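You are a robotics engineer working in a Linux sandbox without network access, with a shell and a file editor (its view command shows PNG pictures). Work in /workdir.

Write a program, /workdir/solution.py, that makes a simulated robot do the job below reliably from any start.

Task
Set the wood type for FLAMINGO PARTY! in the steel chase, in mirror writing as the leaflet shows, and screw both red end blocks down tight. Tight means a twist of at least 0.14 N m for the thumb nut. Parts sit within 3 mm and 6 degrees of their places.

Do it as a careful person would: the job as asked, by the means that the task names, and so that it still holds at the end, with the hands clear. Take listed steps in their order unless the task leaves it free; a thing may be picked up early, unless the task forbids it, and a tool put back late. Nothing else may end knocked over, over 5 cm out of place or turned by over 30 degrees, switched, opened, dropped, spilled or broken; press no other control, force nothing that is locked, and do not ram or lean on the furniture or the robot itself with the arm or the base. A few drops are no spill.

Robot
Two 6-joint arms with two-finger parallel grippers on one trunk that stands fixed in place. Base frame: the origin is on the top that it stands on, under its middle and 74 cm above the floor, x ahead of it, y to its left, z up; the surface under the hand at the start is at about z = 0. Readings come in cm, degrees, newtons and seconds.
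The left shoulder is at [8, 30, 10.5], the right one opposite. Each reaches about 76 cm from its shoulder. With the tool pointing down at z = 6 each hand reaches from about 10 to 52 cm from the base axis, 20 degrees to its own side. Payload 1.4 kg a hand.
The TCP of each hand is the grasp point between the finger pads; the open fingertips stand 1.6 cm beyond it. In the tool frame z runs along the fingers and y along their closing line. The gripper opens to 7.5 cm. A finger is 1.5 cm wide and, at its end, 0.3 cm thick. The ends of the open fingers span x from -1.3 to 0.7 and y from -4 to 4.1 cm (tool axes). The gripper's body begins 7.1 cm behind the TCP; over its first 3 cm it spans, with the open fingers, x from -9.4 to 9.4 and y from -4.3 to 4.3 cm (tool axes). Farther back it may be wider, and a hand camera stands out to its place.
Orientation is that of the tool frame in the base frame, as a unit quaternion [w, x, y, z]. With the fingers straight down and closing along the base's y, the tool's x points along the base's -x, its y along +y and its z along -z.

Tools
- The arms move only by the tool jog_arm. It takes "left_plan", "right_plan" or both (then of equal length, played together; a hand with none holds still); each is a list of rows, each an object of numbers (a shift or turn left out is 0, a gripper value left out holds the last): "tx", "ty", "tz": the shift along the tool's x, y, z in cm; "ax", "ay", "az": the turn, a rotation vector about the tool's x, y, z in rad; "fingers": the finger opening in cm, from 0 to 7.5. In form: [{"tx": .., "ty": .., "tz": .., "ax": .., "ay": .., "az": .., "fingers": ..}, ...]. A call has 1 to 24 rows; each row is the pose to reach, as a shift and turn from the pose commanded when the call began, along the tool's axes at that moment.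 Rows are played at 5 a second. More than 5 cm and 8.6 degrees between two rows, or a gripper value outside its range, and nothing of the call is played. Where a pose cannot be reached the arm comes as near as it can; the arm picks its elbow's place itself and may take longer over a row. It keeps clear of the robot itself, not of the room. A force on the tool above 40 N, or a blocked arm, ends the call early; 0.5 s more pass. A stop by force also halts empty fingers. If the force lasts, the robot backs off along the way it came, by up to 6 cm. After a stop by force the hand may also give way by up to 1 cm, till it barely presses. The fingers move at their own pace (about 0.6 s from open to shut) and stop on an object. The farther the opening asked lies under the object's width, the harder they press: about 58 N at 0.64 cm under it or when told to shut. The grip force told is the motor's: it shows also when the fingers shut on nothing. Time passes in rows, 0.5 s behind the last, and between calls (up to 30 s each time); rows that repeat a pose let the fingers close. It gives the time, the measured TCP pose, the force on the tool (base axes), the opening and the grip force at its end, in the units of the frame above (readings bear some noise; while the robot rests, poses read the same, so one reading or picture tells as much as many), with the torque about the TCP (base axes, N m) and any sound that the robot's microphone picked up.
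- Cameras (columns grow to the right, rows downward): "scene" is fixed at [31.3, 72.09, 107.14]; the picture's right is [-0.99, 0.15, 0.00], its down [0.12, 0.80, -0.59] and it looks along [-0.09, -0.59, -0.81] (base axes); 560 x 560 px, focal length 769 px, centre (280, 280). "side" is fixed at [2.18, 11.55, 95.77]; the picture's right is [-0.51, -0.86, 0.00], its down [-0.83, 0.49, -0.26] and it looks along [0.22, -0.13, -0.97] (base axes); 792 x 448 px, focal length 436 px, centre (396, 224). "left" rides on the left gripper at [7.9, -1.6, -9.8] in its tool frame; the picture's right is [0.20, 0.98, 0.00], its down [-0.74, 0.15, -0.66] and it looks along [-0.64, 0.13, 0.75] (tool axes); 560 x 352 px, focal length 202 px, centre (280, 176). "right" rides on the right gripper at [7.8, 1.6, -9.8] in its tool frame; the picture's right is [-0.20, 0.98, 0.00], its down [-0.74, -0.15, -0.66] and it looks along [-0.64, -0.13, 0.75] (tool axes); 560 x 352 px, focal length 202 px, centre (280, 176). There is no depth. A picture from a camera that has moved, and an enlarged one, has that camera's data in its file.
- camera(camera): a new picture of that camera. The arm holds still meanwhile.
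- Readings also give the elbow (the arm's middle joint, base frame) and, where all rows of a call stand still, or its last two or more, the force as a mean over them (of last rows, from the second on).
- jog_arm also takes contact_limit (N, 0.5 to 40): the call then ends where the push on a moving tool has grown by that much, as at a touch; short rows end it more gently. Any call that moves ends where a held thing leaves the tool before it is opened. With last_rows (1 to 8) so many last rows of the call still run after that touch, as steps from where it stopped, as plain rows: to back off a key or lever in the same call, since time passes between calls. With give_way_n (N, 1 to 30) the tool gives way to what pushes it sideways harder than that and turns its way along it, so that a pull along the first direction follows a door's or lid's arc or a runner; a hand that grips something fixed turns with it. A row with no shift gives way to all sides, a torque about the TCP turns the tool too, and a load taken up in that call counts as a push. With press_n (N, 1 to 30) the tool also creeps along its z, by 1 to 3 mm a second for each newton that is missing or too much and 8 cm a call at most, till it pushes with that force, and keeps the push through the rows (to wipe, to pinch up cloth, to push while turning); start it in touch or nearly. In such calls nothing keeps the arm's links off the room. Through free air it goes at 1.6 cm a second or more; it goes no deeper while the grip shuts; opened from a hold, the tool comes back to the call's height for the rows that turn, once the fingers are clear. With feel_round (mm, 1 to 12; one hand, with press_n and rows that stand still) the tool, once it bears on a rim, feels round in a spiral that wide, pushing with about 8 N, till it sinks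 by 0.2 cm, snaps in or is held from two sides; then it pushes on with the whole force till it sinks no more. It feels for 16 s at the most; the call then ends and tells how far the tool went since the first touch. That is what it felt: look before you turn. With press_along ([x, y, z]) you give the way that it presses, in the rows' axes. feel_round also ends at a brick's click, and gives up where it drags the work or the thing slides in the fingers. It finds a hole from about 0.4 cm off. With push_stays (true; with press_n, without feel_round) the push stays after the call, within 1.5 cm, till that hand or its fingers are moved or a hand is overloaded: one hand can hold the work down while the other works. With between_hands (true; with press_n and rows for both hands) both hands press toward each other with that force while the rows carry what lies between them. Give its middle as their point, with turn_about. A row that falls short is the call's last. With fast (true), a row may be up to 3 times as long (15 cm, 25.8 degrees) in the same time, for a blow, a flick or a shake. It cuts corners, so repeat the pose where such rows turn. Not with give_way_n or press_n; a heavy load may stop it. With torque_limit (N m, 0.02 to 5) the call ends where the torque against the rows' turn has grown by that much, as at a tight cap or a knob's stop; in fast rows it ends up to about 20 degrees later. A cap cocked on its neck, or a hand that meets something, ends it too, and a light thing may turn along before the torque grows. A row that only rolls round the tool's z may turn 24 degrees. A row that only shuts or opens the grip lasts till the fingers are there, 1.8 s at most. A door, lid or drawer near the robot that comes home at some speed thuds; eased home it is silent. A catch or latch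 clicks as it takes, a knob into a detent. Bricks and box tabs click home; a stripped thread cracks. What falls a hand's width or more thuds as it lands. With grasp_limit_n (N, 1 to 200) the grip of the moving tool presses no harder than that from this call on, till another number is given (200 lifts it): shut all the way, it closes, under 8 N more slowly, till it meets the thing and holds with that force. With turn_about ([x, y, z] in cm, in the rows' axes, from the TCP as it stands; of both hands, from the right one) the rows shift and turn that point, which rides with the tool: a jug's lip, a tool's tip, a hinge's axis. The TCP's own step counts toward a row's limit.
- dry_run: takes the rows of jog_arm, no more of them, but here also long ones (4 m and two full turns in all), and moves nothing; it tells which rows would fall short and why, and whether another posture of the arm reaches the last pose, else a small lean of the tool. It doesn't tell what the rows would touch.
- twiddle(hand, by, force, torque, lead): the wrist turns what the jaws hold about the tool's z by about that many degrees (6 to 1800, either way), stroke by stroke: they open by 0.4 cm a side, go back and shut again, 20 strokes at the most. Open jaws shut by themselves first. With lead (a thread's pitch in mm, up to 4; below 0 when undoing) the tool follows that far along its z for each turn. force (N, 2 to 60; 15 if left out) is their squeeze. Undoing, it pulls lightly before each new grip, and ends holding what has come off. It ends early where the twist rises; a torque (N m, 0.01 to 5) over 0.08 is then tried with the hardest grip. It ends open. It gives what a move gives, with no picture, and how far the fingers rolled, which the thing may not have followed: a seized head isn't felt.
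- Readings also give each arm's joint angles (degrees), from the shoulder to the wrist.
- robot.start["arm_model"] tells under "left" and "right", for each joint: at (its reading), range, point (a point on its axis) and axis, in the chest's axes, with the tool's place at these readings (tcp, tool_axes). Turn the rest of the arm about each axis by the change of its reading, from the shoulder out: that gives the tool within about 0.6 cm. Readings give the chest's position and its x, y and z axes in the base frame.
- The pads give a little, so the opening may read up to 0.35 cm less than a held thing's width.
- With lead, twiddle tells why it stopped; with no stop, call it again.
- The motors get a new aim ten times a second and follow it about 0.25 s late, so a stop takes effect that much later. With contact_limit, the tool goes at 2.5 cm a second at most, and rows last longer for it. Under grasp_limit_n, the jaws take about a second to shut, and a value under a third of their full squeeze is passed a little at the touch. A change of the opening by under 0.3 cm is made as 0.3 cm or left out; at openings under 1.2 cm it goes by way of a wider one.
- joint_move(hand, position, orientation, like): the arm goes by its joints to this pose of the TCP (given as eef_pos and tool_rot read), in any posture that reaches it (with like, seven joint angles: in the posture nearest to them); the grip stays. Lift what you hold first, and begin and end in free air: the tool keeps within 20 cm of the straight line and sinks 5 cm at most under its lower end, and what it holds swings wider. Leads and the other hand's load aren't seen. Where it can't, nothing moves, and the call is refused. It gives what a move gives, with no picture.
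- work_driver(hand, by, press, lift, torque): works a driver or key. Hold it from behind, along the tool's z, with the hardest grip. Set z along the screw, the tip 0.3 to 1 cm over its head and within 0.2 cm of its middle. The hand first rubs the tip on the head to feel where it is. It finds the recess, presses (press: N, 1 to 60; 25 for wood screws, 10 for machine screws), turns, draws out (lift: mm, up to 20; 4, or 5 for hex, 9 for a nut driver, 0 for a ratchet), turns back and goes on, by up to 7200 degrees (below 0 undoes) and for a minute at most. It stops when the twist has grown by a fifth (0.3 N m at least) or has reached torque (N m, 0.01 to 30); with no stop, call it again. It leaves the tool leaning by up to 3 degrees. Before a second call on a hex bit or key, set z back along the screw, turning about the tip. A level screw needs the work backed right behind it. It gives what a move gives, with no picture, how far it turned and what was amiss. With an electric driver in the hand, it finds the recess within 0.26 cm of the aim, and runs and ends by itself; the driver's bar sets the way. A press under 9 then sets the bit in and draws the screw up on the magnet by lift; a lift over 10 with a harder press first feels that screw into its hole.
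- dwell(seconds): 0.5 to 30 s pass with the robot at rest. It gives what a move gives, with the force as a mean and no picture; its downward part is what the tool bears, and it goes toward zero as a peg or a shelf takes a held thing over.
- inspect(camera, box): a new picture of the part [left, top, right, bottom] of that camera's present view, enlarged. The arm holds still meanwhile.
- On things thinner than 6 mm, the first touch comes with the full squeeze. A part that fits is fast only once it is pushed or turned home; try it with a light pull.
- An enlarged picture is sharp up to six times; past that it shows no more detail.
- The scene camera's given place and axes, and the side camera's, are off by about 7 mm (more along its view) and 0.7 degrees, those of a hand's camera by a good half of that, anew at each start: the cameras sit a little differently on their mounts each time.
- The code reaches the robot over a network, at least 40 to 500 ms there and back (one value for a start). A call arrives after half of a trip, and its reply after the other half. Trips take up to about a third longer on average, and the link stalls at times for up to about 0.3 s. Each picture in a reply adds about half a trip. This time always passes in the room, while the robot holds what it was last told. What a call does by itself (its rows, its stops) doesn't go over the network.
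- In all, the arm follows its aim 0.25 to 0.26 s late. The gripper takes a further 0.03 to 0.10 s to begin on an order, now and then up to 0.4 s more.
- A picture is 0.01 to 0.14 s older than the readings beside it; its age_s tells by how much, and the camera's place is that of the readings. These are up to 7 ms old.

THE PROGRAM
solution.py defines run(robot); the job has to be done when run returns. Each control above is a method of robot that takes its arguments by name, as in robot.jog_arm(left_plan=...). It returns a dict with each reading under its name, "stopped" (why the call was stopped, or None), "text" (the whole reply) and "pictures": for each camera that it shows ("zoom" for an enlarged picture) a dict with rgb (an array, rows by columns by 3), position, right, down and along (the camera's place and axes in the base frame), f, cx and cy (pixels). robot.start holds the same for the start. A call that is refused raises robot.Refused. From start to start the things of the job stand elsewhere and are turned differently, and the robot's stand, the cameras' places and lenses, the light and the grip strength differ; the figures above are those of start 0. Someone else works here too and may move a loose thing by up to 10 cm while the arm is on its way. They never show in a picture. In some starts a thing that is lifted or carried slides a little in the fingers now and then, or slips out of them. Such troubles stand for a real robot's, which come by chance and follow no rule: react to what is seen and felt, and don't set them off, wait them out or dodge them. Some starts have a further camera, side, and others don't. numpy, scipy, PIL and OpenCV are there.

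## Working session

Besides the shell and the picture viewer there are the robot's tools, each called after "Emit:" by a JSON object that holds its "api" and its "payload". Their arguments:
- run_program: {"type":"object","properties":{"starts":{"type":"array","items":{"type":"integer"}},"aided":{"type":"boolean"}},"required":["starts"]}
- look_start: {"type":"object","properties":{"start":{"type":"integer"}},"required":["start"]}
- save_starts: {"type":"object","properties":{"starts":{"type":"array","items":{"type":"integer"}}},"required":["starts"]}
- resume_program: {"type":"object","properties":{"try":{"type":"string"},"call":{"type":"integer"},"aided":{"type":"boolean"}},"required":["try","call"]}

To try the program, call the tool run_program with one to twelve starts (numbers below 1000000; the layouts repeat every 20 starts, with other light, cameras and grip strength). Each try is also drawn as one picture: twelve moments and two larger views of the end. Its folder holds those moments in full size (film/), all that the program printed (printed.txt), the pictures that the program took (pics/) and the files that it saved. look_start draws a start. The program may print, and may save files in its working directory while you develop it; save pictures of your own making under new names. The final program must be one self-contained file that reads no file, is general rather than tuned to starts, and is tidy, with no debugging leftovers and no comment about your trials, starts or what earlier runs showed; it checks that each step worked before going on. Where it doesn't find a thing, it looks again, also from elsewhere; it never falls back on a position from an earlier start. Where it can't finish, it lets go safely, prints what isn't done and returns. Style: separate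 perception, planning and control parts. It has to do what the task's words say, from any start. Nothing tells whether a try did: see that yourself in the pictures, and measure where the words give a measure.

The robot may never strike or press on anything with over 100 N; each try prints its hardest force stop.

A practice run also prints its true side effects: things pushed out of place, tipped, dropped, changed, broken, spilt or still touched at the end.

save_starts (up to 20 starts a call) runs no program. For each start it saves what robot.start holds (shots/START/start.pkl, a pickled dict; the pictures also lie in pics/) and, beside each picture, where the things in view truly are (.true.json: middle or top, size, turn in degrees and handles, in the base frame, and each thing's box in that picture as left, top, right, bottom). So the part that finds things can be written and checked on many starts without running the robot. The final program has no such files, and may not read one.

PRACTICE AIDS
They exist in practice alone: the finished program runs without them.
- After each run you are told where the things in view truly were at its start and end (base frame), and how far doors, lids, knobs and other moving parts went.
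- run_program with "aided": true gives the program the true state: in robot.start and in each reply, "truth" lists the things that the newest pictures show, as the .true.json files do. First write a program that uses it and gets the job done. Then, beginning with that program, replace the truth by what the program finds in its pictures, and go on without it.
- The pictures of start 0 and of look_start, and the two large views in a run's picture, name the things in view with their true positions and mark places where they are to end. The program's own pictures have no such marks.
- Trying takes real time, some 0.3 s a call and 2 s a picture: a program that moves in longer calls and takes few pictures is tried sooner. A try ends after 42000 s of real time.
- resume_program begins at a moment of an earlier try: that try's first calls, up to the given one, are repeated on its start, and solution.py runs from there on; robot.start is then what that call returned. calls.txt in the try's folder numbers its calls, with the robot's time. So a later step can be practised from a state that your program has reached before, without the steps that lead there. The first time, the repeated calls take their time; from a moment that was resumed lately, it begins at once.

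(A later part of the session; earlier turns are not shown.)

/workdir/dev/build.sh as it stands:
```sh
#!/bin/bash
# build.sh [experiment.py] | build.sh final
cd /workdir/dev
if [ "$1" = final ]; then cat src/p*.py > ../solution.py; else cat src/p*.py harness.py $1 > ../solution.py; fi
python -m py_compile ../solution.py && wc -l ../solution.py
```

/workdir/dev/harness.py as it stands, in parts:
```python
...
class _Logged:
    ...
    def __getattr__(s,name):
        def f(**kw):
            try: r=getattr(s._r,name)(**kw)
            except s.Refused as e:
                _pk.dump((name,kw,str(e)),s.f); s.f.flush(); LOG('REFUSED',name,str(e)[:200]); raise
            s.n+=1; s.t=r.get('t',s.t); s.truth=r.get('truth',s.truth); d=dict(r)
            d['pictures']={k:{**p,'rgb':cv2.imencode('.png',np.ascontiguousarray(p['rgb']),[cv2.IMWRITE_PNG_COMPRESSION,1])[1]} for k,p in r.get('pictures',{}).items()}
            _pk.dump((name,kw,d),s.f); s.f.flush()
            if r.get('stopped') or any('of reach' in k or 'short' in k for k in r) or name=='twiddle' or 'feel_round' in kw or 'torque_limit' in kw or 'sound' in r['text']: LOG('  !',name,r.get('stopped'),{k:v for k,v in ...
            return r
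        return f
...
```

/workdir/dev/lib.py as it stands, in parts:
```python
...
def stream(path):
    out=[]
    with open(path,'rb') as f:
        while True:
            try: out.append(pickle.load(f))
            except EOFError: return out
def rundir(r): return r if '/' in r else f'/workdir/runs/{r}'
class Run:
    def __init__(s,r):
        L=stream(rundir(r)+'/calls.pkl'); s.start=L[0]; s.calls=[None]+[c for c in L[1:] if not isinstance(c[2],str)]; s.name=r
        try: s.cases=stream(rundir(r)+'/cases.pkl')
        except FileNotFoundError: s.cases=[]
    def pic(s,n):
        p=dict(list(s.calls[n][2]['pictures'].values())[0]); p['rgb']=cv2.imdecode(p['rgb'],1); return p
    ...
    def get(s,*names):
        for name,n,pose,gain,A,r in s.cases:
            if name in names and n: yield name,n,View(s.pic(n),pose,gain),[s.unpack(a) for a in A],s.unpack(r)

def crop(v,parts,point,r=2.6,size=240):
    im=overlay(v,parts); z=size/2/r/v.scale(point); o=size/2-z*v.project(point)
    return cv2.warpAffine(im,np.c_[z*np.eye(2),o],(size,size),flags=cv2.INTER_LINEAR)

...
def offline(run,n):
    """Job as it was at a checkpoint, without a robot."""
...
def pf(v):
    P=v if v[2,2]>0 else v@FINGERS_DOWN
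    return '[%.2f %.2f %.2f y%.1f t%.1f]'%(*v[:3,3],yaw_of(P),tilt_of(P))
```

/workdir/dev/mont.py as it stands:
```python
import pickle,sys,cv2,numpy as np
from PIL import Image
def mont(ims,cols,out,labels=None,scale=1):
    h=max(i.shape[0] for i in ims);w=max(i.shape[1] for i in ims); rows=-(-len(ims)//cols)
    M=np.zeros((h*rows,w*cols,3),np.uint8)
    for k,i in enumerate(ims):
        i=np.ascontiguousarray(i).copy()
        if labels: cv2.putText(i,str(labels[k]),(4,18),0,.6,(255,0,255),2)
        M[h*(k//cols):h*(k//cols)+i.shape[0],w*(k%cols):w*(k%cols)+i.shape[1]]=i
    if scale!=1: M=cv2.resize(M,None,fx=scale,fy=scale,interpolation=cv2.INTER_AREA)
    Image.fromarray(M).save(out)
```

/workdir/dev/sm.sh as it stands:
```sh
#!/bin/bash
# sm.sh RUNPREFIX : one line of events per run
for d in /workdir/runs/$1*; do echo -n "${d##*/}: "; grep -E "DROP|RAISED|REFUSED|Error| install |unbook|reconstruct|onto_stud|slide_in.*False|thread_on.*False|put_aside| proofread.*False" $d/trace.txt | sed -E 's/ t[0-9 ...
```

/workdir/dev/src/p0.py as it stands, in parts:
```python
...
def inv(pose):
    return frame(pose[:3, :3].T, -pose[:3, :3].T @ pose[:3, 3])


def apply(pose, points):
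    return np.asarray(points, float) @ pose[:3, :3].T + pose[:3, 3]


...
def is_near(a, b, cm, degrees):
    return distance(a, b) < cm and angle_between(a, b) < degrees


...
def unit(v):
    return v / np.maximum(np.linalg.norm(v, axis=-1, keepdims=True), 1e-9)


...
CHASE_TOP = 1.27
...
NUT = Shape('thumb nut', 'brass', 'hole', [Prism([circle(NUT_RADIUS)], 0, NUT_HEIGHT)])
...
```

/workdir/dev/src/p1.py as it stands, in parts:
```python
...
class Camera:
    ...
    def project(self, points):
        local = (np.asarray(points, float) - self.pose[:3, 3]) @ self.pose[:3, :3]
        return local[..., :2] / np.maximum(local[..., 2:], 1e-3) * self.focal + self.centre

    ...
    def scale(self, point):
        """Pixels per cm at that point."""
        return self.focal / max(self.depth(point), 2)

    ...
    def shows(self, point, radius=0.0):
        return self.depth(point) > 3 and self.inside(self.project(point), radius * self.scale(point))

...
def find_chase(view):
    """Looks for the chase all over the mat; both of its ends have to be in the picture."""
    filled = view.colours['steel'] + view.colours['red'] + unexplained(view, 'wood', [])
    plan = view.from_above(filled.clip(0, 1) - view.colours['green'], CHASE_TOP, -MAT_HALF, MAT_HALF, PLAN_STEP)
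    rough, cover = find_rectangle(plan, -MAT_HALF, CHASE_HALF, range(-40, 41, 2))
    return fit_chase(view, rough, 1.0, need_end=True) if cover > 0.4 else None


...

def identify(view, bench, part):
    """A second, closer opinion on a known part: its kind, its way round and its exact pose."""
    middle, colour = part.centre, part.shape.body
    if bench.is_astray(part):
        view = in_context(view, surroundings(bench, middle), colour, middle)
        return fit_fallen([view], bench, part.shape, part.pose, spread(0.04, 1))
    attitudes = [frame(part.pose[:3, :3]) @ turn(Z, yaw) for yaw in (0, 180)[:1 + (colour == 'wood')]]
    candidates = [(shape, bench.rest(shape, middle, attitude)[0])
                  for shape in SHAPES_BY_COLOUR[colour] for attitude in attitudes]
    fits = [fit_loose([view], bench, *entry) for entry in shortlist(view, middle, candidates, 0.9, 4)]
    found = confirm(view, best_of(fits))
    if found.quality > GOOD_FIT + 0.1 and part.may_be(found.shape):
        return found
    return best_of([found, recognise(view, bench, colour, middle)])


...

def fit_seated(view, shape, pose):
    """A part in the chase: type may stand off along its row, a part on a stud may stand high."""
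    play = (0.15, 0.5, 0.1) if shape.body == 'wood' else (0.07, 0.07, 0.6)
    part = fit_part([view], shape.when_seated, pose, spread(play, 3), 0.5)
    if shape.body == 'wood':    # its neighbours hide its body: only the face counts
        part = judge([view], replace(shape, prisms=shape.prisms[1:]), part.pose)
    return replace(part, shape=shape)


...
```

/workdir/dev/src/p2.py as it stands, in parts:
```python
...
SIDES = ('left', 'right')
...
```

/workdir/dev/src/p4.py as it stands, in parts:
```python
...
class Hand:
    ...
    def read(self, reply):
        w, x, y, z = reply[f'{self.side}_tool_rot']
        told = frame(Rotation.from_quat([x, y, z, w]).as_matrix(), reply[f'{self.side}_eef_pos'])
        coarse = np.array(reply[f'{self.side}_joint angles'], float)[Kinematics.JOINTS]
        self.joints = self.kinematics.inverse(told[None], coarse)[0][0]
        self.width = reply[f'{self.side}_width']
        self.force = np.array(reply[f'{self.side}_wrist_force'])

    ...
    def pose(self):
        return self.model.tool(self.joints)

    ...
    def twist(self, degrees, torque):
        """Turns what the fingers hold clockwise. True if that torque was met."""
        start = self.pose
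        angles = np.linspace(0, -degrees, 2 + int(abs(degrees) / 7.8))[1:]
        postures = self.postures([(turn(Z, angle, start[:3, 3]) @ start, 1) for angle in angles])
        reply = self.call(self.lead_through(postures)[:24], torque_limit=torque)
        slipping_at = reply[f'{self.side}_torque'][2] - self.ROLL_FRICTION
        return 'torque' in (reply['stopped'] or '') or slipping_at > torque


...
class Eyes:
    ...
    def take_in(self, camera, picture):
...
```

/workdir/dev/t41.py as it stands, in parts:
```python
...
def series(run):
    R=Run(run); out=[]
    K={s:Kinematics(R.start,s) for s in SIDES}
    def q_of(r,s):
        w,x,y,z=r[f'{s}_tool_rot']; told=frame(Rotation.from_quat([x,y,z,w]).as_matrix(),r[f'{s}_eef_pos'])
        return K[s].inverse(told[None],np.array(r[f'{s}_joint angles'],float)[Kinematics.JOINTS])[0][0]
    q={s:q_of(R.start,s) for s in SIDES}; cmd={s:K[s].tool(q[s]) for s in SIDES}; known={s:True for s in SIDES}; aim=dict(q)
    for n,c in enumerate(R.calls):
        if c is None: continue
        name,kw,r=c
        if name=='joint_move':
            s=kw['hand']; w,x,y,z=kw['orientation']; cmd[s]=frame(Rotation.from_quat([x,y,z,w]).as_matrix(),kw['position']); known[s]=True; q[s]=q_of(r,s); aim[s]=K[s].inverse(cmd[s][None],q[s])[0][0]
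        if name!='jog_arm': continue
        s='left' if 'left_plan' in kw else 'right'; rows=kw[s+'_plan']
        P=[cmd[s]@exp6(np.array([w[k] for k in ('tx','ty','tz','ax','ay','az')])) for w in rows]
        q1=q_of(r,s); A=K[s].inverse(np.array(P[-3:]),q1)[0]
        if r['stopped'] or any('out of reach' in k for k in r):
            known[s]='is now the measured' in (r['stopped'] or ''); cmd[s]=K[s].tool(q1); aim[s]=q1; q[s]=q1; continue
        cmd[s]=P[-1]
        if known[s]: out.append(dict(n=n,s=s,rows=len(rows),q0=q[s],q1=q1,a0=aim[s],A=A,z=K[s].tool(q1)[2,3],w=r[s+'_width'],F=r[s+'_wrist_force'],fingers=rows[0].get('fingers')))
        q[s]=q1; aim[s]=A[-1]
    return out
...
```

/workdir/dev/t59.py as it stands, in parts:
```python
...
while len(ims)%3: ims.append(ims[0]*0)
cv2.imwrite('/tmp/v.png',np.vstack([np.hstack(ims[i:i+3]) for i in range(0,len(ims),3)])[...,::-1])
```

```bash
cd /workdir/dev; cat > t62.py <<'E'
from lib import *
for run in sys.argv[1:]:
    r=Run(run); L=[c for c in r.get('fit_chase') if c[4] is not None]
    L=L[::max(1,len(L)//30)]; out=[]
    for name,n,v,A,res in L:
        v.located=True
        ends=all(v.shows(apply(res,np.array([0,y,CHASE_TOP])),0.5) for y in (-10.3,10.3))
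        p=find_chase(v)
        out.append(f'{n}{"E" if ends else "-"}:'+('none' if p is None else 'ok' if is_near(p,res,0.2,1) else 'BAD '+pf(inv(res)@p)))
    print(run,' '.join(out))
E
time python t62.py 028_start13 028_start10 028_start14 028_start15
```

```text
028_start13 4E:ok 20E:ok 42E:ok 55E:ok 67E:ok 86E:ok 101-:ok 119E:ok 136E:ok 161-:ok 173-:ok 186E:none 202-:ok 219E:ok 245E:none 253E:none 272-:none 284-:none 315E:ok 330E:ok 349-:none 363-:ok 379E:ok 396-:none 410-:ok 430E:none 451-:none 463E:ok 488-:ok 500-:ok 509-:ok 524-:none 537-:none 545-:none 554-:ok 566E:ok 584-:none 595-:none 603-:none 612-:ok 624E:ok 644-:none 653-:none
028_start10 4E:ok 23E:ok 40-:none 50E:ok 66E:ok 78E:ok 92E:none 111-:ok 142E:ok 150-:none 159-:none 198-:ok 215E:ok 232-:none 245-:ok 263E:ok 283-:ok 297-:none 310E:ok 329-:none 365E:ok 382E:ok 403-:none 417-:none 434E:ok 451-:none 466-:none 490E:ok 503E:ok 527E:ok 541E:ok 565E:ok 578E:ok 588E:ok 610-:none 619-:none 640E:ok 650E:ok 714E:ok 764-:ok 791E:ok 801E:ok 855E:ok 895E:ok
028_start14 4E:ok 29-:ok 50E:ok 72E:ok 95E:none 123E:ok 148E:ok 178E:ok 204E:none 231E:ok 254E:none 277E:ok 340E:ok 365-:none 388-:ok 413-:none 437-:none 465E:ok 494E:ok 518E:ok 534E:ok 560-:none 575-:none 592-:ok 614-:none 631-:none 719E:ok 749E:none 773-:none 811E:ok 881E:ok
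028_start15 4E:ok 37-:none 56E:ok 76E:ok 106E:ok 128E:ok 155-:ok 181-:ok 201-:ok 226-:ok 250-:none 273-:none 296-:none 320-:none 344-:ok 368-:none 390-:ok 413E:ok 447-:ok 462E:ok 486-:none 498-:none 515E:ok 538-:none 556-:ok 576-:ok 659E:ok 685-:none 705-:ok 785E:ok
real	0m8.918s
user	0m8.304s
sys	0m0.766s
```

```bash
cd /workdir/dev; grep -n -E "^#(66[0-9]|67[0-5]) " ../runs/028_start13/trace.txt | cut -c1-170 | head -40; cat > t63.py <<'E'
from lib import *
r=Run('028_start13'); j,_=offline('028_start13',9999)
for n in range(655,len(r.calls)):
    c=r.calls[n]
    if c[0]=='camera' and c[1]['camera'] in SIDES:
        v=j.eyes.take_in(c[1]['camera'],r.pic(n))
        p=find_chase(v) if v.located else None
        ends=all(v.shows(apply(j.bench.chase,np.array([0,y,CHASE_TOP])),0.5) for y in (-10.3,10.3))
        print(n,v.located,ends,None if p is None else pf(inv(j.bench.chase)@p))
E
python t63.py
```

```text
844:#661 t897    glide right [0.07 0.06 11.60 y40.2 t0.0] err [ 0.18 -0.05 -0.17] [-0.2 -0.4  0.2] F [-1.6 -1.1 -0.3] w 7.49
845:#662 t897   look right V1 [0.24 0.03 11.50 y40.5 t0.5]
846:#662 t897 find_chase -> None
847:#663 t897 recognise -> <end block? q0.77 [-7.86 6.29 2.82 y179.6 t16.0]>
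848:#663 t897 look_at  [0 0] -> True
849:#664 t908    glide right [-9.01 -39.00 11.10 y-50.8 t0.0] err [-0.   -0.07  0.02] [-0.2 -0.1 -0. ] F [ 1.  -0.6  0.8] w 7.49
850:#665 t908   look scene V1
851:#666 t908 recognise -> <N? q-0.19 [-0.11 36.31 -0.60 y-9.7 t0.0]>
852:#667 t908   look side V1
853:#670 t915    glide right [-5.94 0.07 11.60 y48.3 t0.0] err [-0.06 -0.04 -0.08] [-0.1  0.3 -0.3] F [-0.9 -0.7  0. ] w 7.49
854:#671 t915   look right V1 [-5.91 -0.03 11.54 y47.8 t0.4]
855:#671 t915 find_chase -> None
856:#672 t915 recognise -> <end block? q0.80 [-7.88 5.40 2.33 y-138.6 t88.0]>
857:#672 t915 look_at  [-6  0] -> True
858:#674 t924    glide right [10.77 0.46 8.60 y30.8 t0.0] err [ 0.02 -0.04  0.11] [ 0.1 -0.2  0.6] F [-0.3 -0.2 -0.3] w 7.49
859:#675 t924   look right V1 [10.60 0.59 8.70 y31.8 t0.1]
860:#675 t924 find_chase -> None
861:#675 t924 look_at  [10  0] -> True
658 True False [0.01 -0.01 0.00 y0.0 t0.0]
662 True False [0.03 -0.00 0.00 y-0.0 t0.0]
671 True True [0.01 0.01 0.00 y0.1 t0.0]
675 True False None
678 True True [-0.03 0.01 0.00 y0.1 t0.0]
681 True True [0.03 -0.02 0.00 y0.1 t0.0]
684 True False None
689 True False None
692 True True [0.01 0.03 0.00 y0.1 t0.0]
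696 True False None
699 True True [-0.01 -0.00 0.00 y0.0 t0.0]
704 True False None
707 True False None
712 True False None
717 True True [-0.00 0.04 0.00 y0.0 t0.0]
721 True False None
727 True False None
731 True False None
734 False False None
737 False False None
741 True False [0.02 0.00 0.00 y-0.0 t0.0]
750 True True [0.01 -0.00 0.00 y0.1 t0.0]
754 True False None
757 True True [-0.03 0.03 0.00 y0.1 t0.0]
760 True True [0.03 -0.01 0.00 y0.1 t0.0]
763 True False None
768 True False None
771 True True [0.01 0.03 0.00 y-0.0 t0.0]
775 True False None
778 True True [-0.01 -0.00 0.00 y-0.0 t0.0]
783 True False None
786 True False None
791 True False None
796 True True [0.00 0.03 0.00 y0.0 t0.0]
800 True False None
806 True False None
810 True False None
813 False False None
816 False False None
820 True False [0.03 0.00 0.00 y-0.0 t0.0]
830 True True [0.02 0.01 0.00 y0.1 t0.0]
834 True False None
837 True True [-0.02 0.03 0.00 y0.1 t0.0]
840 True True [0.03 -0.01 0.00 y0.1 t0.0]
843 True False None
848 True False None
851 True True [0.01 0.03 0.00 y0.1 t0.0]
855 True False None
858 True True [-0.01 0.01 0.00 y-0.0 t0.0]
863 True False None
866 True False None
871 True False None
876 True True [-0.00 0.04 0.00 y-0.0 t0.0]
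880 True False None
886 True False None
890 True False None
893 False False None
896 False False None
```

```bash
cd /workdir/dev; ./build.sh e0.py
```

```text
2649 ../solution.py
```

Emit:
{"api": "run_program", "payload": {"starts": [16,17,19,33,24,26]}}

```text
start 16: the program ran to its end; ended at 1230 s after 860 calls; force stops 0; side effects: none; picture: runs/029_start16/film.png
truly, at the start (base frame, cm): type chase middle [31.2, -4.3, 1.7], turned -90.0 degrees; letter block middle [26.7, -26.6, 1.8], turned -90.0 degrees; letter block middle [33.7, -21.0, 1.8], turned -90.0 degrees; letter block middle [40.7, 17.6, 1.8], turned -90.0 degrees; letter block middle [31.8, -26.3, 1.8], turned -149.0 degrees; letter block middle [40.7, 12.0, 1.8], turned -90.0 degrees; letter block middle [33.7, -32.2, 1.8], turned -90.0 degrees; letter block middle [40.7, -26.6, 1.8], turned -90.0 degrees; letter block middle [33.7, 17.6, 1.8], turned -90.0 degrees; flamingo block middle [33.7, 23.2, 1.8], turned -90.0 degrees; letter block middle [26.7, 12.0, 1.8], turned -90.0 degrees; letter block middle [16.0, -40.7, 1.2], turned -174.0 degrees; letter block middle [33.7, 12.0, 1.8], turned -90.0 degrees; letter block middle [26.7, -21.0, 1.8], turned -90.0 degrees; letter block middle [26.7, 23.2, 1.8], turned -90.0 degrees; exclamation block middle [40.7, -21.0, 1.8], turned -90.0 degrees
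truly, at the end (base frame, cm): type chase middle [31.1, -4.3, 1.7], turned -90.0 degrees; letter block middle [33.8, -12.9, 2.2], turned -90.0 degrees; letter block middle [33.8, -11.4, 2.2], turned -90.0 degrees; letter block middle [33.8, -9.6, 2.2], turned -90.0 degrees; letter block middle [33.8, -7.6, 2.2], turned -90.0 degrees; letter block middle [33.8, -5.9, 2.2], turned -90.0 degrees; letter block middle [33.8, -4.4, 2.2], turned -90.0 degrees; letter block middle [33.8, -2.5, 2.2], turned -90.0 degrees; letter block middle [33.8, -0.5, 2.2], turned -90.0 degrees; flamingo block middle [28.4, -12.7, 2.2], turned -90.0 degrees; letter block middle [28.4, -10.8, 2.2], turned -90.0 degrees; letter block middle [28.4, -9.0, 2.2], turned -90.0 degrees; letter block middle [28.4, -7.0, 2.2], turned -90.0 degrees; letter block middle [28.4, -5.2, 2.2], turned -90.0 degrees; letter block middle [28.4, -3.4, 2.2], turned -90.0 degrees; exclamation block middle [28.4, -1.8, 2.2], turned -90.0 degrees
calls 860 t 1229.8 cpu 76

start 17: the program ran to its end; ended at 1112 s after 791 calls; force stops 0; side effects: none; picture: runs/029_start17/film.png
truly, at the start (base frame, cm): type chase middle [31.2, -4.3, 1.7], turned -90.0 degrees; letter block middle [26.7, -26.6, 1.8], turned -90.0 degrees; letter block middle [33.7, -21.0, 1.8], turned -90.0 degrees; letter block middle [40.7, 17.6, 1.8], turned -90.0 degrees; letter block middle [33.7, -26.6, 1.8], turned -90.0 degrees; letter block middle [42.6, 12.2, 1.8], turned 50.0 degrees; letter block middle [33.7, -32.2, 1.8], turned -90.0 degrees; letter block middle [40.7, -26.6, 1.8], turned -90.0 degrees; letter block middle [33.7, 17.6, 1.8], turned -90.0 degrees; flamingo block middle [33.7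, 23.2, 1.8], turned -90.0 degrees; letter block middle [26.7, 12.0, 1.8], turned -90.0 degrees; letter block middle [23.7, -31.2, 1.8], turned -125.0 degrees; letter block middle [33.7, 12.0, 1.8], turned -90.0 degrees; letter block middle [26.7, -21.0, 1.8], turned -90.0 degrees; letter block middle [26.7, 23.2, 1.8], turned -90.0 degrees; exclamation block middle [40.7, -21.0, 1.8], turned -90.0 degrees
truly, at the end (base frame, cm): type chase middle [31.1, -4.4, 1.7], turned -90.0 degrees; letter block middle [33.8, -13.0, 2.2], turned -90.0 degrees; letter block middle [33.8, -11.4, 2.2], turned -90.0 degrees; letter block middle [33.8, -7.6, 2.2], turned -90.0 degrees; letter block middle [33.8, -5.9, 2.2], turned 90.0 degrees; letter block middle [33.8, -4.4, 2.2], turned -90.0 degrees; letter block middle [33.8, -2.6, 2.2], turned -90.0 degrees; letter block middle [33.8, -0.6, 2.2], turned -90.0 degrees; flamingo block middle [28.4, -12.7, 2.2], turned -90.0 degrees; letter block middle [28.4, -10.8, 2.2], turned -90.0 degrees; letter block middle [33.8, -9.6, 2.2], turned -90.0 degrees; letter block middle [28.4, -7.0, 2.2], turned -90.0 degrees; letter block middle [28.4, -5.2, 2.2], turned -90.0 degrees; letter block middle [28.4, -3.4, 2.2], turned -90.0 degrees; exclamation block middle [28.4, -1.8, 2.2], turned -90.0 degrees; balloon block middle [28.4, -0.4, 2.2], turned -90.0 degrees
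calls 791 t 1112.4 cpu 69

start 19: the program ran to its end; ended at 1140 s after 777 calls; force stops 0; side effects: none; picture: runs/029_start19/film.png
truly, at the start (base frame, cm): type chase middle [31.3, 5.4, 1.7], turned -89.0 degrees; letter block middle [27.1, -17.0, 1.8], turned -89.0 degrees; letter block middle [34.0, -11.3, 1.8], turned -89.0 degrees; letter block middle [40.5, 27.4, 1.8], turned -89.0 degrees; letter block middle [34.1, -16.9, 1.8], turned -89.0 degrees; letter block middle [46.3, 16.9, 1.8], turned 165.0 degrees; letter block middle [34.1, -22.5, 1.8], turned -89.0 degrees; letter block middle [41.1, -16.8, 1.8], turned -89.0 degrees; letter block middle [33.5, 27.3, 1.8], turned -89.0 degrees; flamingo block middle [33.4, 32.9, 1.8], turned -89.0 degrees; letter block middle [26.6, 21.6, 1.8], turned -89.0 degrees; letter block middle [27.0, -27.8, 1.8], turned 117.0 degrees; letter block middle [33.6, 21.7, 1.8], turned -89.0 degrees; letter block middle [27.0, -11.4, 1.8], turned -89.0 degrees; letter block middle [26.4, 32.8, 1.8], turned -89.0 degrees; exclamation block middle [41.0, -11.2, 1.8], turned -89.0 degrees
truly, at the end (base frame, cm): type chase middle [31.2, 5.3, 1.7], turned -89.0 degrees; letter block middle [33.9, -3.3, 2.2], turned -89.0 degrees; letter block middle [33.9, -1.7, 2.2], turned -89.0 degrees; letter block middle [34.0, 0.1, 2.2], turned -90.0 degrees; letter block middle [33.9, 2.1, 2.2], turned -90.0 degrees; letter block middle [33.9, 3.8, 2.2], turned 90.0 degrees; letter block middle [33.8, 5.3, 2.2], turned -90.0 degrees; letter block middle [33.8, 7.1, 2.2], turned -90.0 degrees; letter block middle [33.8, 9.1, 2.2], turned -90.0 degrees; flamingo block middle [28.6, -3.1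, 2.2], turned -89.0 degrees; letter block middle [28.6, -1.2, 2.2], turned -89.0 degrees; letter block middle [28.5, 0.6, 2.2], turned -89.0 degrees; letter block middle [28.5, 2.6, 2.2], turned -89.0 degrees; letter block middle [28.5, 4.4, 2.2], turned -89.0 degrees; letter block middle [28.5, 6.3, 2.2], turned -89.0 degrees; exclamation block middle [28.4, 7.8, 2.2], turned -89.0 degrees
calls 777 t 1140.2 cpu 68

start 33: the program ran to its end; ended at 1171 s after 793 calls; force stops 0; side effects: none; picture: runs/029_start33/film.png
truly, at the start (base frame, cm): type chase middle [26.2, -9.3, 1.7], turned -90.0 degrees; letter block middle [21.7, -31.6, 1.8], turned -90.0 degrees; letter block middle [28.7, -26.0, 1.8], turned -90.0 degrees; letter block middle [35.7, 12.6, 1.8], turned -90.0 degrees; letter block middle [28.7, -31.6, 1.8], turned -90.0 degrees; letter block middle [43.0, 1.8, 1.8], turned 36.0 degrees; letter block middle [28.7, -37.2, 1.8], turned -90.0 degrees; letter block middle [35.7, -31.6, 1.8], turned -90.0 degrees; letter block middle [28.7, 12.6, 1.8], turned -90.0 degrees; flamingo block middle [28.7, 18.2, 1.8], turned -90.0 degrees; letter block middle [21.7, 7.0, 1.8], turned -90.0 degrees; letter block middle [18.0, -48.6, 1.2], turned -4.0 degrees; letter block middle [28.7, 7.0, 1.8], turned -90.0 degrees; letter block middle [21.7, -26.0, 1.8], turned -90.0 degrees; letter block middle [21.7, 18.2, 1.8], turned -90.0 degrees; exclamation block middle [38.2, -24.8, 1.8], turned -152.0 degrees
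truly, at the end (base frame, cm): type chase middle [26.0, -9.3, 1.7], turned -90.0 degrees; letter block middle [28.7, -17.9, 2.2], turned -90.0 degrees; letter block middle [28.7, -16.3, 2.2], turned -90.0 degrees; letter block middle [28.7, -14.6, 2.2], turned -90.0 degrees; letter block middle [28.7, -12.5, 2.2], turned -90.0 degrees; letter block middle [28.7, -10.9, 2.2], turned 90.0 degrees; letter block middle [28.7, -9.4, 2.2], turned -90.0 degrees; letter block middle [28.7, -7.6, 2.2], turned -90.0 degrees; letter block middle [28.7, -5.6, 2.2], turned -90.0 degrees; flamingo block middle [23.3, -17.7, 2.2], turned -90.0 degrees; letter block middle [23.4, -15.8, 2.2], turned -90.0 degrees; letter block middle [23.4, -14.0, 2.2], turned -90.0 degrees; letter block middle [23.4, -12.0, 2.2], turned -90.0 degrees; letter block middle [23.3, -10.2, 2.2], turned -90.0 degrees; letter block middle [23.4, -8.4, 2.2], turned -90.0 degrees; exclamation block middle [23.3, -6.8, 2.2], turned -90.0 degrees
calls 793 t 1171.0 cpu 76

start 24: the program ran to its end; ended at 1208 s after 838 calls; force stops 0; side effects: none; picture: runs/029_start24/film.png
truly, at the start (base frame, cm): type chase middle [26.8, -4.4, 1.7], turned -90.0 degrees; letter block middle [22.2, -26.7, 1.8], turned -90.0 degrees; letter block middle [29.2, -21.1, 1.8], turned -90.0 degrees; letter block middle [36.4, 17.5, 1.8], turned -90.0 degrees; letter block middle [29.2, -26.7, 1.8], turned -90.0 degrees; letter block middle [36.4, 11.9, 1.8], turned -90.0 degrees; letter block middle [29.2, -32.3, 1.8], turned -90.0 degrees; letter block middle [36.2, -26.7, 1.8], turned -90.0 degrees; letter block middle [29.4, 17.5, 1.8], turned -90.0 degrees; flamingo block middle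 [29.4, 23.1, 1.8], turned -90.0 degrees; letter block middle [22.4, 11.9, 1.8], turned -90.0 degrees; letter block middle [12.6, -36.8, 1.2], turned 124.0 degrees; letter block middle [29.4, 11.9, 1.8], turned -90.0 degrees; letter block middle [22.2, -21.1, 1.8], turned -90.0 degrees; letter block middle [22.4, 23.1, 1.8], turned -90.0 degrees; exclamation block middle [36.2, -21.1, 1.8], turned -90.0 degrees
truly, at the end (base frame, cm): type chase middle [26.7, -4.4, 1.7], turned -90.0 degrees; letter block middle [29.3, -13.0, 2.2], turned -90.0 degrees; letter block middle [29.3, -11.5, 2.2], turned -90.0 degrees; letter block middle [29.4, -9.7, 2.2], turned -90.0 degrees; letter block middle [29.4, -7.7, 2.2], turned -90.0 degrees; letter block middle [29.4, -6.0, 2.2], turned -90.0 degrees; letter block middle [29.4, -4.5, 2.2], turned -90.0 degrees; letter block middle [29.4, -2.7, 2.2], turned -90.0 degrees; letter block middle [29.5, -0.7, 2.2], turned -90.0 degrees; flamingo block middle [24.0, -12.8, 2.2], turned -90.0 degrees; letter block middle [24.0, -10.9, 2.2], turned -90.0 degrees; letter block middle [24.0, -9.0, 2.2], turned -90.0 degrees; letter block middle [24.0, -7.1, 2.2], turned -90.0 degrees; letter block middle [24.0, -5.3, 2.2], turned -90.0 degrees; letter block middle [24.1, -3.4, 2.2], turned -90.0 degrees; exclamation block middle [24.0, -1.9, 2.2], turned -90.0 degrees
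calls 838 t 1207.5 cpu 99

start 26: the program ran to its end; ended at 1553 s after 957 calls; force stops 0; side effects: none; picture: runs/029_start26/film.png
truly, at the start (base frame, cm): type chase middle [31.2, -4.3, 1.7], turned -90.0 degrees; letter block middle [26.7, -26.6, 1.8], turned -90.0 degrees; letter block middle [33.3, -19.9, 1.8], turned -99.0 degrees; letter block middle [40.7, 17.6, 1.8], turned -90.0 degrees; letter block middle [33.7, -26.6, 1.8], turned -90.0 degrees; letter block middle [48.0, 6.3, 1.8], turned 163.0 degrees; letter block middle [33.7, -32.2, 1.8], turned -90.0 degrees; letter block middle [40.7, -26.6, 1.8], turned -90.0 degrees; letter block middle [33.7, 17.6, 1.8], turned -90.0 degrees; flamingo block middle [33.7, 23.2, 1.8], turned -90.0 degrees; letter block middle [26.7, 12.0, 1.8], turned -90.0 degrees; letter block middle [25.9, -38.8, 1.5], turned 174.0 degrees; letter block middle [33.7, 12.0, 1.8], turned -90.0 degrees; letter block middle [26.7, -21.0, 1.8], turned -90.0 degrees; letter block middle [26.7, 23.2, 1.8], turned -90.0 degrees; exclamation block middle [40.7, -21.0, 1.8], turned -90.0 degrees
truly, at the end (base frame, cm): type chase middle [31.1, -4.4, 1.7], turned -90.0 degrees; letter block middle [33.8, -13.0, 2.2], turned -90.0 degrees; letter block middle [33.8, -11.4, 2.2], turned -90.0 degrees; letter block middle [28.4, -9.0, 2.2], turned -90.0 degrees; letter block middle [33.8, -7.6, 2.2], turned -90.0 degrees; letter block middle [33.8, -6.0, 2.2], turned 90.0 degrees; letter block middle [33.8, -4.5, 2.2], turned 90.0 degrees; letter block middle [33.8, -2.6, 2.2], turned -90.0 degrees; letter block middle [33.8, -0.6, 2.2], turned -90.0 degrees; flamingo block middle [28.4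, -12.7, 2.2], turned -90.0 degrees; letter block middle [28.4, -10.8, 2.2], turned -90.0 degrees; letter block middle [33.8, -9.6, 2.2], turned -90.0 degrees; letter block middle [28.4, -7.1, 2.2], turned -90.0 degrees; letter block middle [28.4, -5.2, 2.2], turned -90.0 degrees; letter block middle [28.4, -3.4, 2.2], turned -90.0 degrees; exclamation block middle [28.4, -1.8, 2.2], turned -90.0 degrees
calls 957 t 1552.9 cpu 157
```

```bash
cd /workdir/dev; W=130 ./sm.sh 029; grep -n "SAME_UPSIDE_DOWN" src/*.py
```

```text
029_start16: [F,L,A,M] #157 slide_in False [I,N,G,O,fl,P,A,R,T,Y,!,ba] #491 thread_on False [en,en,th] #712 thumb nut regrasp aside #726 thumb nut needs another grasp [th] 
029_start17: #48 F isnt where it was [F,L,A,M] #151 slide_in False [I,N,G,O,fl,P,A,R,T,Y,!,ba,en,en,th,th] 
029_start19: [F,L,A,M,I,N,G,O,fl,P,A,R] #330 T isnt where it was [T,Y,!,ba,en,en,th,th] 
029_start24: [F,L,A,M,I,N,G,O,fl,P] #295 A regrasp aside [A,R] #366 right arm was stopped: stopped in row 5 right hand: held thing left tool; commanded pose is now measured one [T,Y,!] #449 balloon regrasp aside [ba,en,en,th,th] 
029_start26: [F,L,A,M] #136 ! was taken for I [I] #173 right arm was stopped: stopped in row 5 right hand: held thing left tool; commanded pose is now measured one #193 R:N? q0.94 t89 #202 N regrasp aside #217 N needs another grasp #230 R:N? q0.93 t89 #239 N regrasp #243 right arm was stopped: stopped in row 9 right hand: held thing left tool; commanded pose is now measured one #262 R:N? q0.87 t89 #270 N regrasp aside [N,G,O,fl,P,A,R,T,Y,!,ba] #578 thread_on False [en,en,th] #801 thumb nut needs another grasp #819 R:thumb nut? q0.97 t60 [th] 
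029_start33: [F,L,A,M,I,N,G,O,fl,P,A,R,T,Y,!,ba,en,en,th] #653 thumb nut needs another grasp [th] 
src/p0.py:176:SAME_UPSIDE_DOWN = ('I', 'N', 'O')
src/p1.py:601:    if part.shape.name in SAME_UPSIDE_DOWN and part.pose[0, 0] < 0:
```

View /workdir/runs/029_start26/film.png

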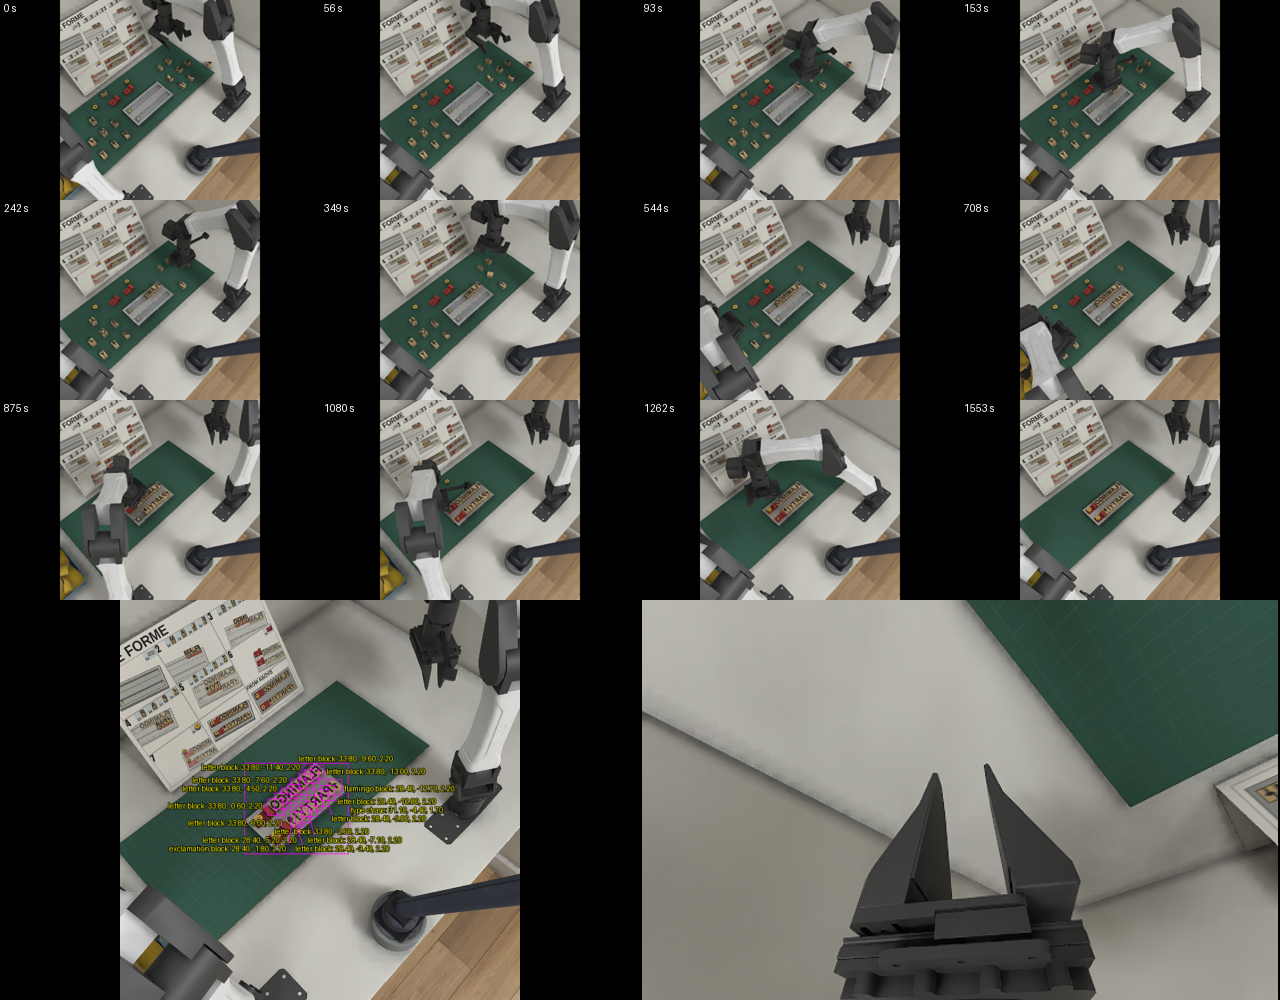

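```bash
cd /workdir/dev; cat > fin.py <<'E'
# finished forme of each run, from the last hand view that has it, and the nuts' last strokes
from lib import *
ims=[]
for run in sorted(glob.glob(f'/workdir/runs/{sys.argv[1]}_start*')):
    r=Run(run); L=[c for c in r.get('fit_chase') if c[4] is not None][-8:]
    name,n,v,A,res=max(L,key=lambda c:(all(c[2].shows(apply(c[4],np.array([x,y,2.])),0.2) for x in (-4,4) for y in (-9.5,10)),c[1]))
    s=26; u,w=np.meshgrid(np.arange(-11,11,1/s),np.arange(-5.5,5.5,1/s))
    P=apply(res,np.stack([-w,-u,np.full_like(u,2.6)],-1).reshape(-1,3)); px=v.project(P).reshape(*u.shape,2).astype('f4')
    im=cv2.remap(np.clip(v.rgb,0,255).astype('u1'),px[...,0],px[...,1],cv2.INTER_CUBIC); cv2.putText(im,f'{os.path.basename(run)} #{n}/{len(r.calls)-1}',(4,14),0,.5,(255,255,0),1); ims.append(im)
    T=[(k,c[2][('left' if 'left_plan' in c[1] else 'right')+'_torque'][2],'torque' in (c[2]['stopped'] or '')) for k,c in enumerate(r.calls) if c and 'torque_limit' in c[1]]
    H=[f'{n}:{p.pose[2,3]:.2f}' for _,n,_,A,p in r.get('fit_seated') if A[0] is NUT]
    print(os.path.basename(run),'strokes',len(T),[f'{k}:{t:.2f}{"*" if st else ""}' for k,t,st in T if st or t>.15],' '.join(H))
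while len(ims)%2: ims.append(ims[0]*0)
cv2.imwrite('/tmp/v.png',np.vstack([np.hstack(ims[i:i+2]) for i in range(0,len(ims),2)])[...,::-1])
E
python fin.py 029; ls ../runs/029_start26; tail -5 ../runs/029_start26/printed.txt
```

```text
029_start16 strokes 30 ['688:0.04*', '697:-0.03*', '845:-0.09*', '854:0.07*'] 584:1.92 590:1.91 621:1.71 651:1.51 678:1.33 692:1.30 701:1.28 750:1.84 755:1.87 781:1.67 808:1.51 834:1.29 849:1.27 858:1.30
029_start17 strokes 30 ['641:-0.07*', '649:-0.05*', '777:-0.09*', '785:-0.05*'] 551:1.87 577:1.70 603:1.38 631:1.33 645:1.29 653:1.28 680:1.88 685:1.89 713:1.68 740:1.52 767:1.34 781:1.25 789:1.29
029_start19 strokes 28 ['614:0.02*', '622:-0.06*', '762:-0.08*', '771:-0.03*'] 532:1.89 558:1.69 584:1.51 610:1.33 618:1.25 626:1.29 671:1.90 678:1.88 705:1.70 731:1.51 758:1.30 766:1.27 775:1.31
029_start24 strokes 31 ['692:0.02*', '700:-0.06*', '822:-0.04*', '832:-0.05*'] 597:1.90 602:1.92 628:1.69 656:1.51 682:1.32 696:1.24 704:1.30 728:1.87 754:1.66 780:1.53 806:1.32 826:1.27 836:1.28
029_start26 strokes 30 ['777:-0.03*', '785:-0.04*', '943:-0.10*', '951:-0.03*'] 681:1.89 708:1.67 738:1.47 765:1.32 781:1.29 789:1.29 844:1.91 849:1.89 876:1.64 906:1.47 933:1.29 947:1.25 955:1.30
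029_start33 strokes 28 ['632:-0.02*', '644:-0.01*', '775:-0.03*', '786:-0.06*'] 543:1.90 570:1.70 598:1.53 628:1.32 636:1.27 648:1.25 691:1.90 718:1.73 744:1.51 771:1.32 779:1.28 790:1.25
calls.pkl
calls.txt
cases.pkl
ckpt.pkl
film
film.png
pics
printed.txt
solution.py
trace.txt
calls 957 t 1552.9 cpu 157
```

View /tmp/v.png

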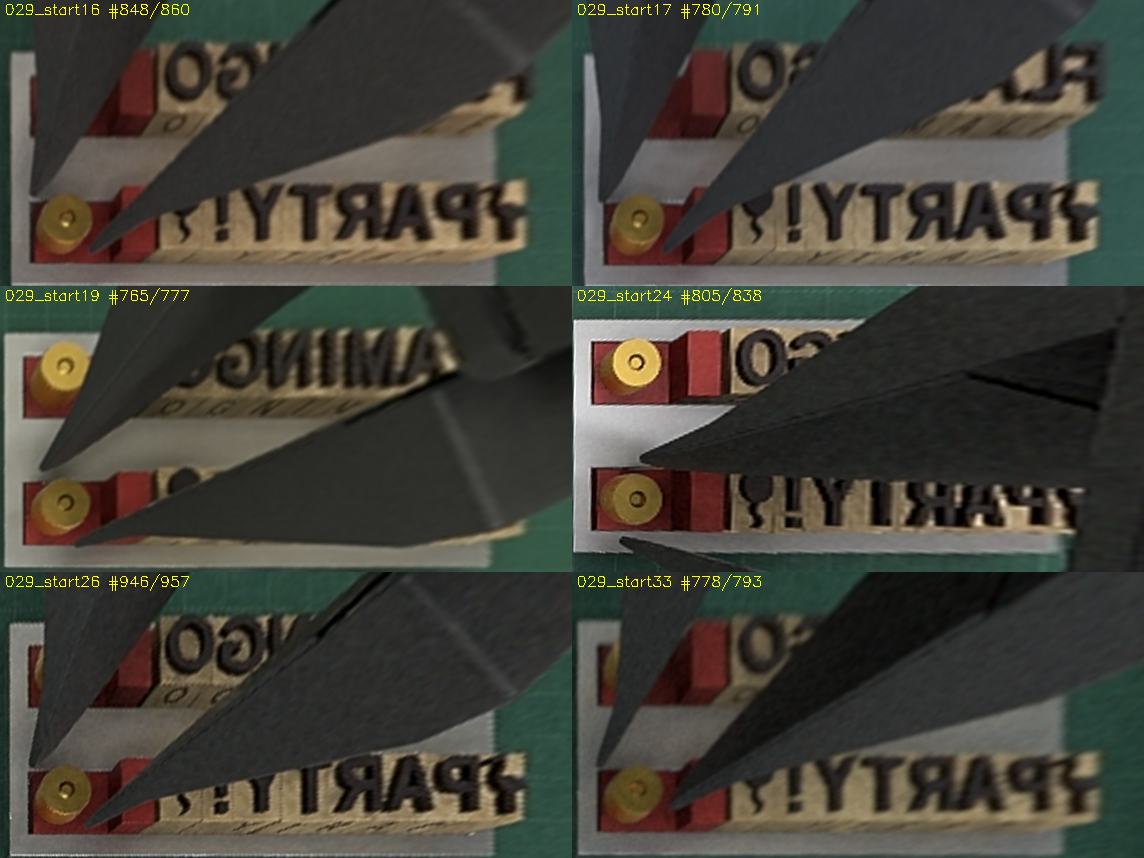

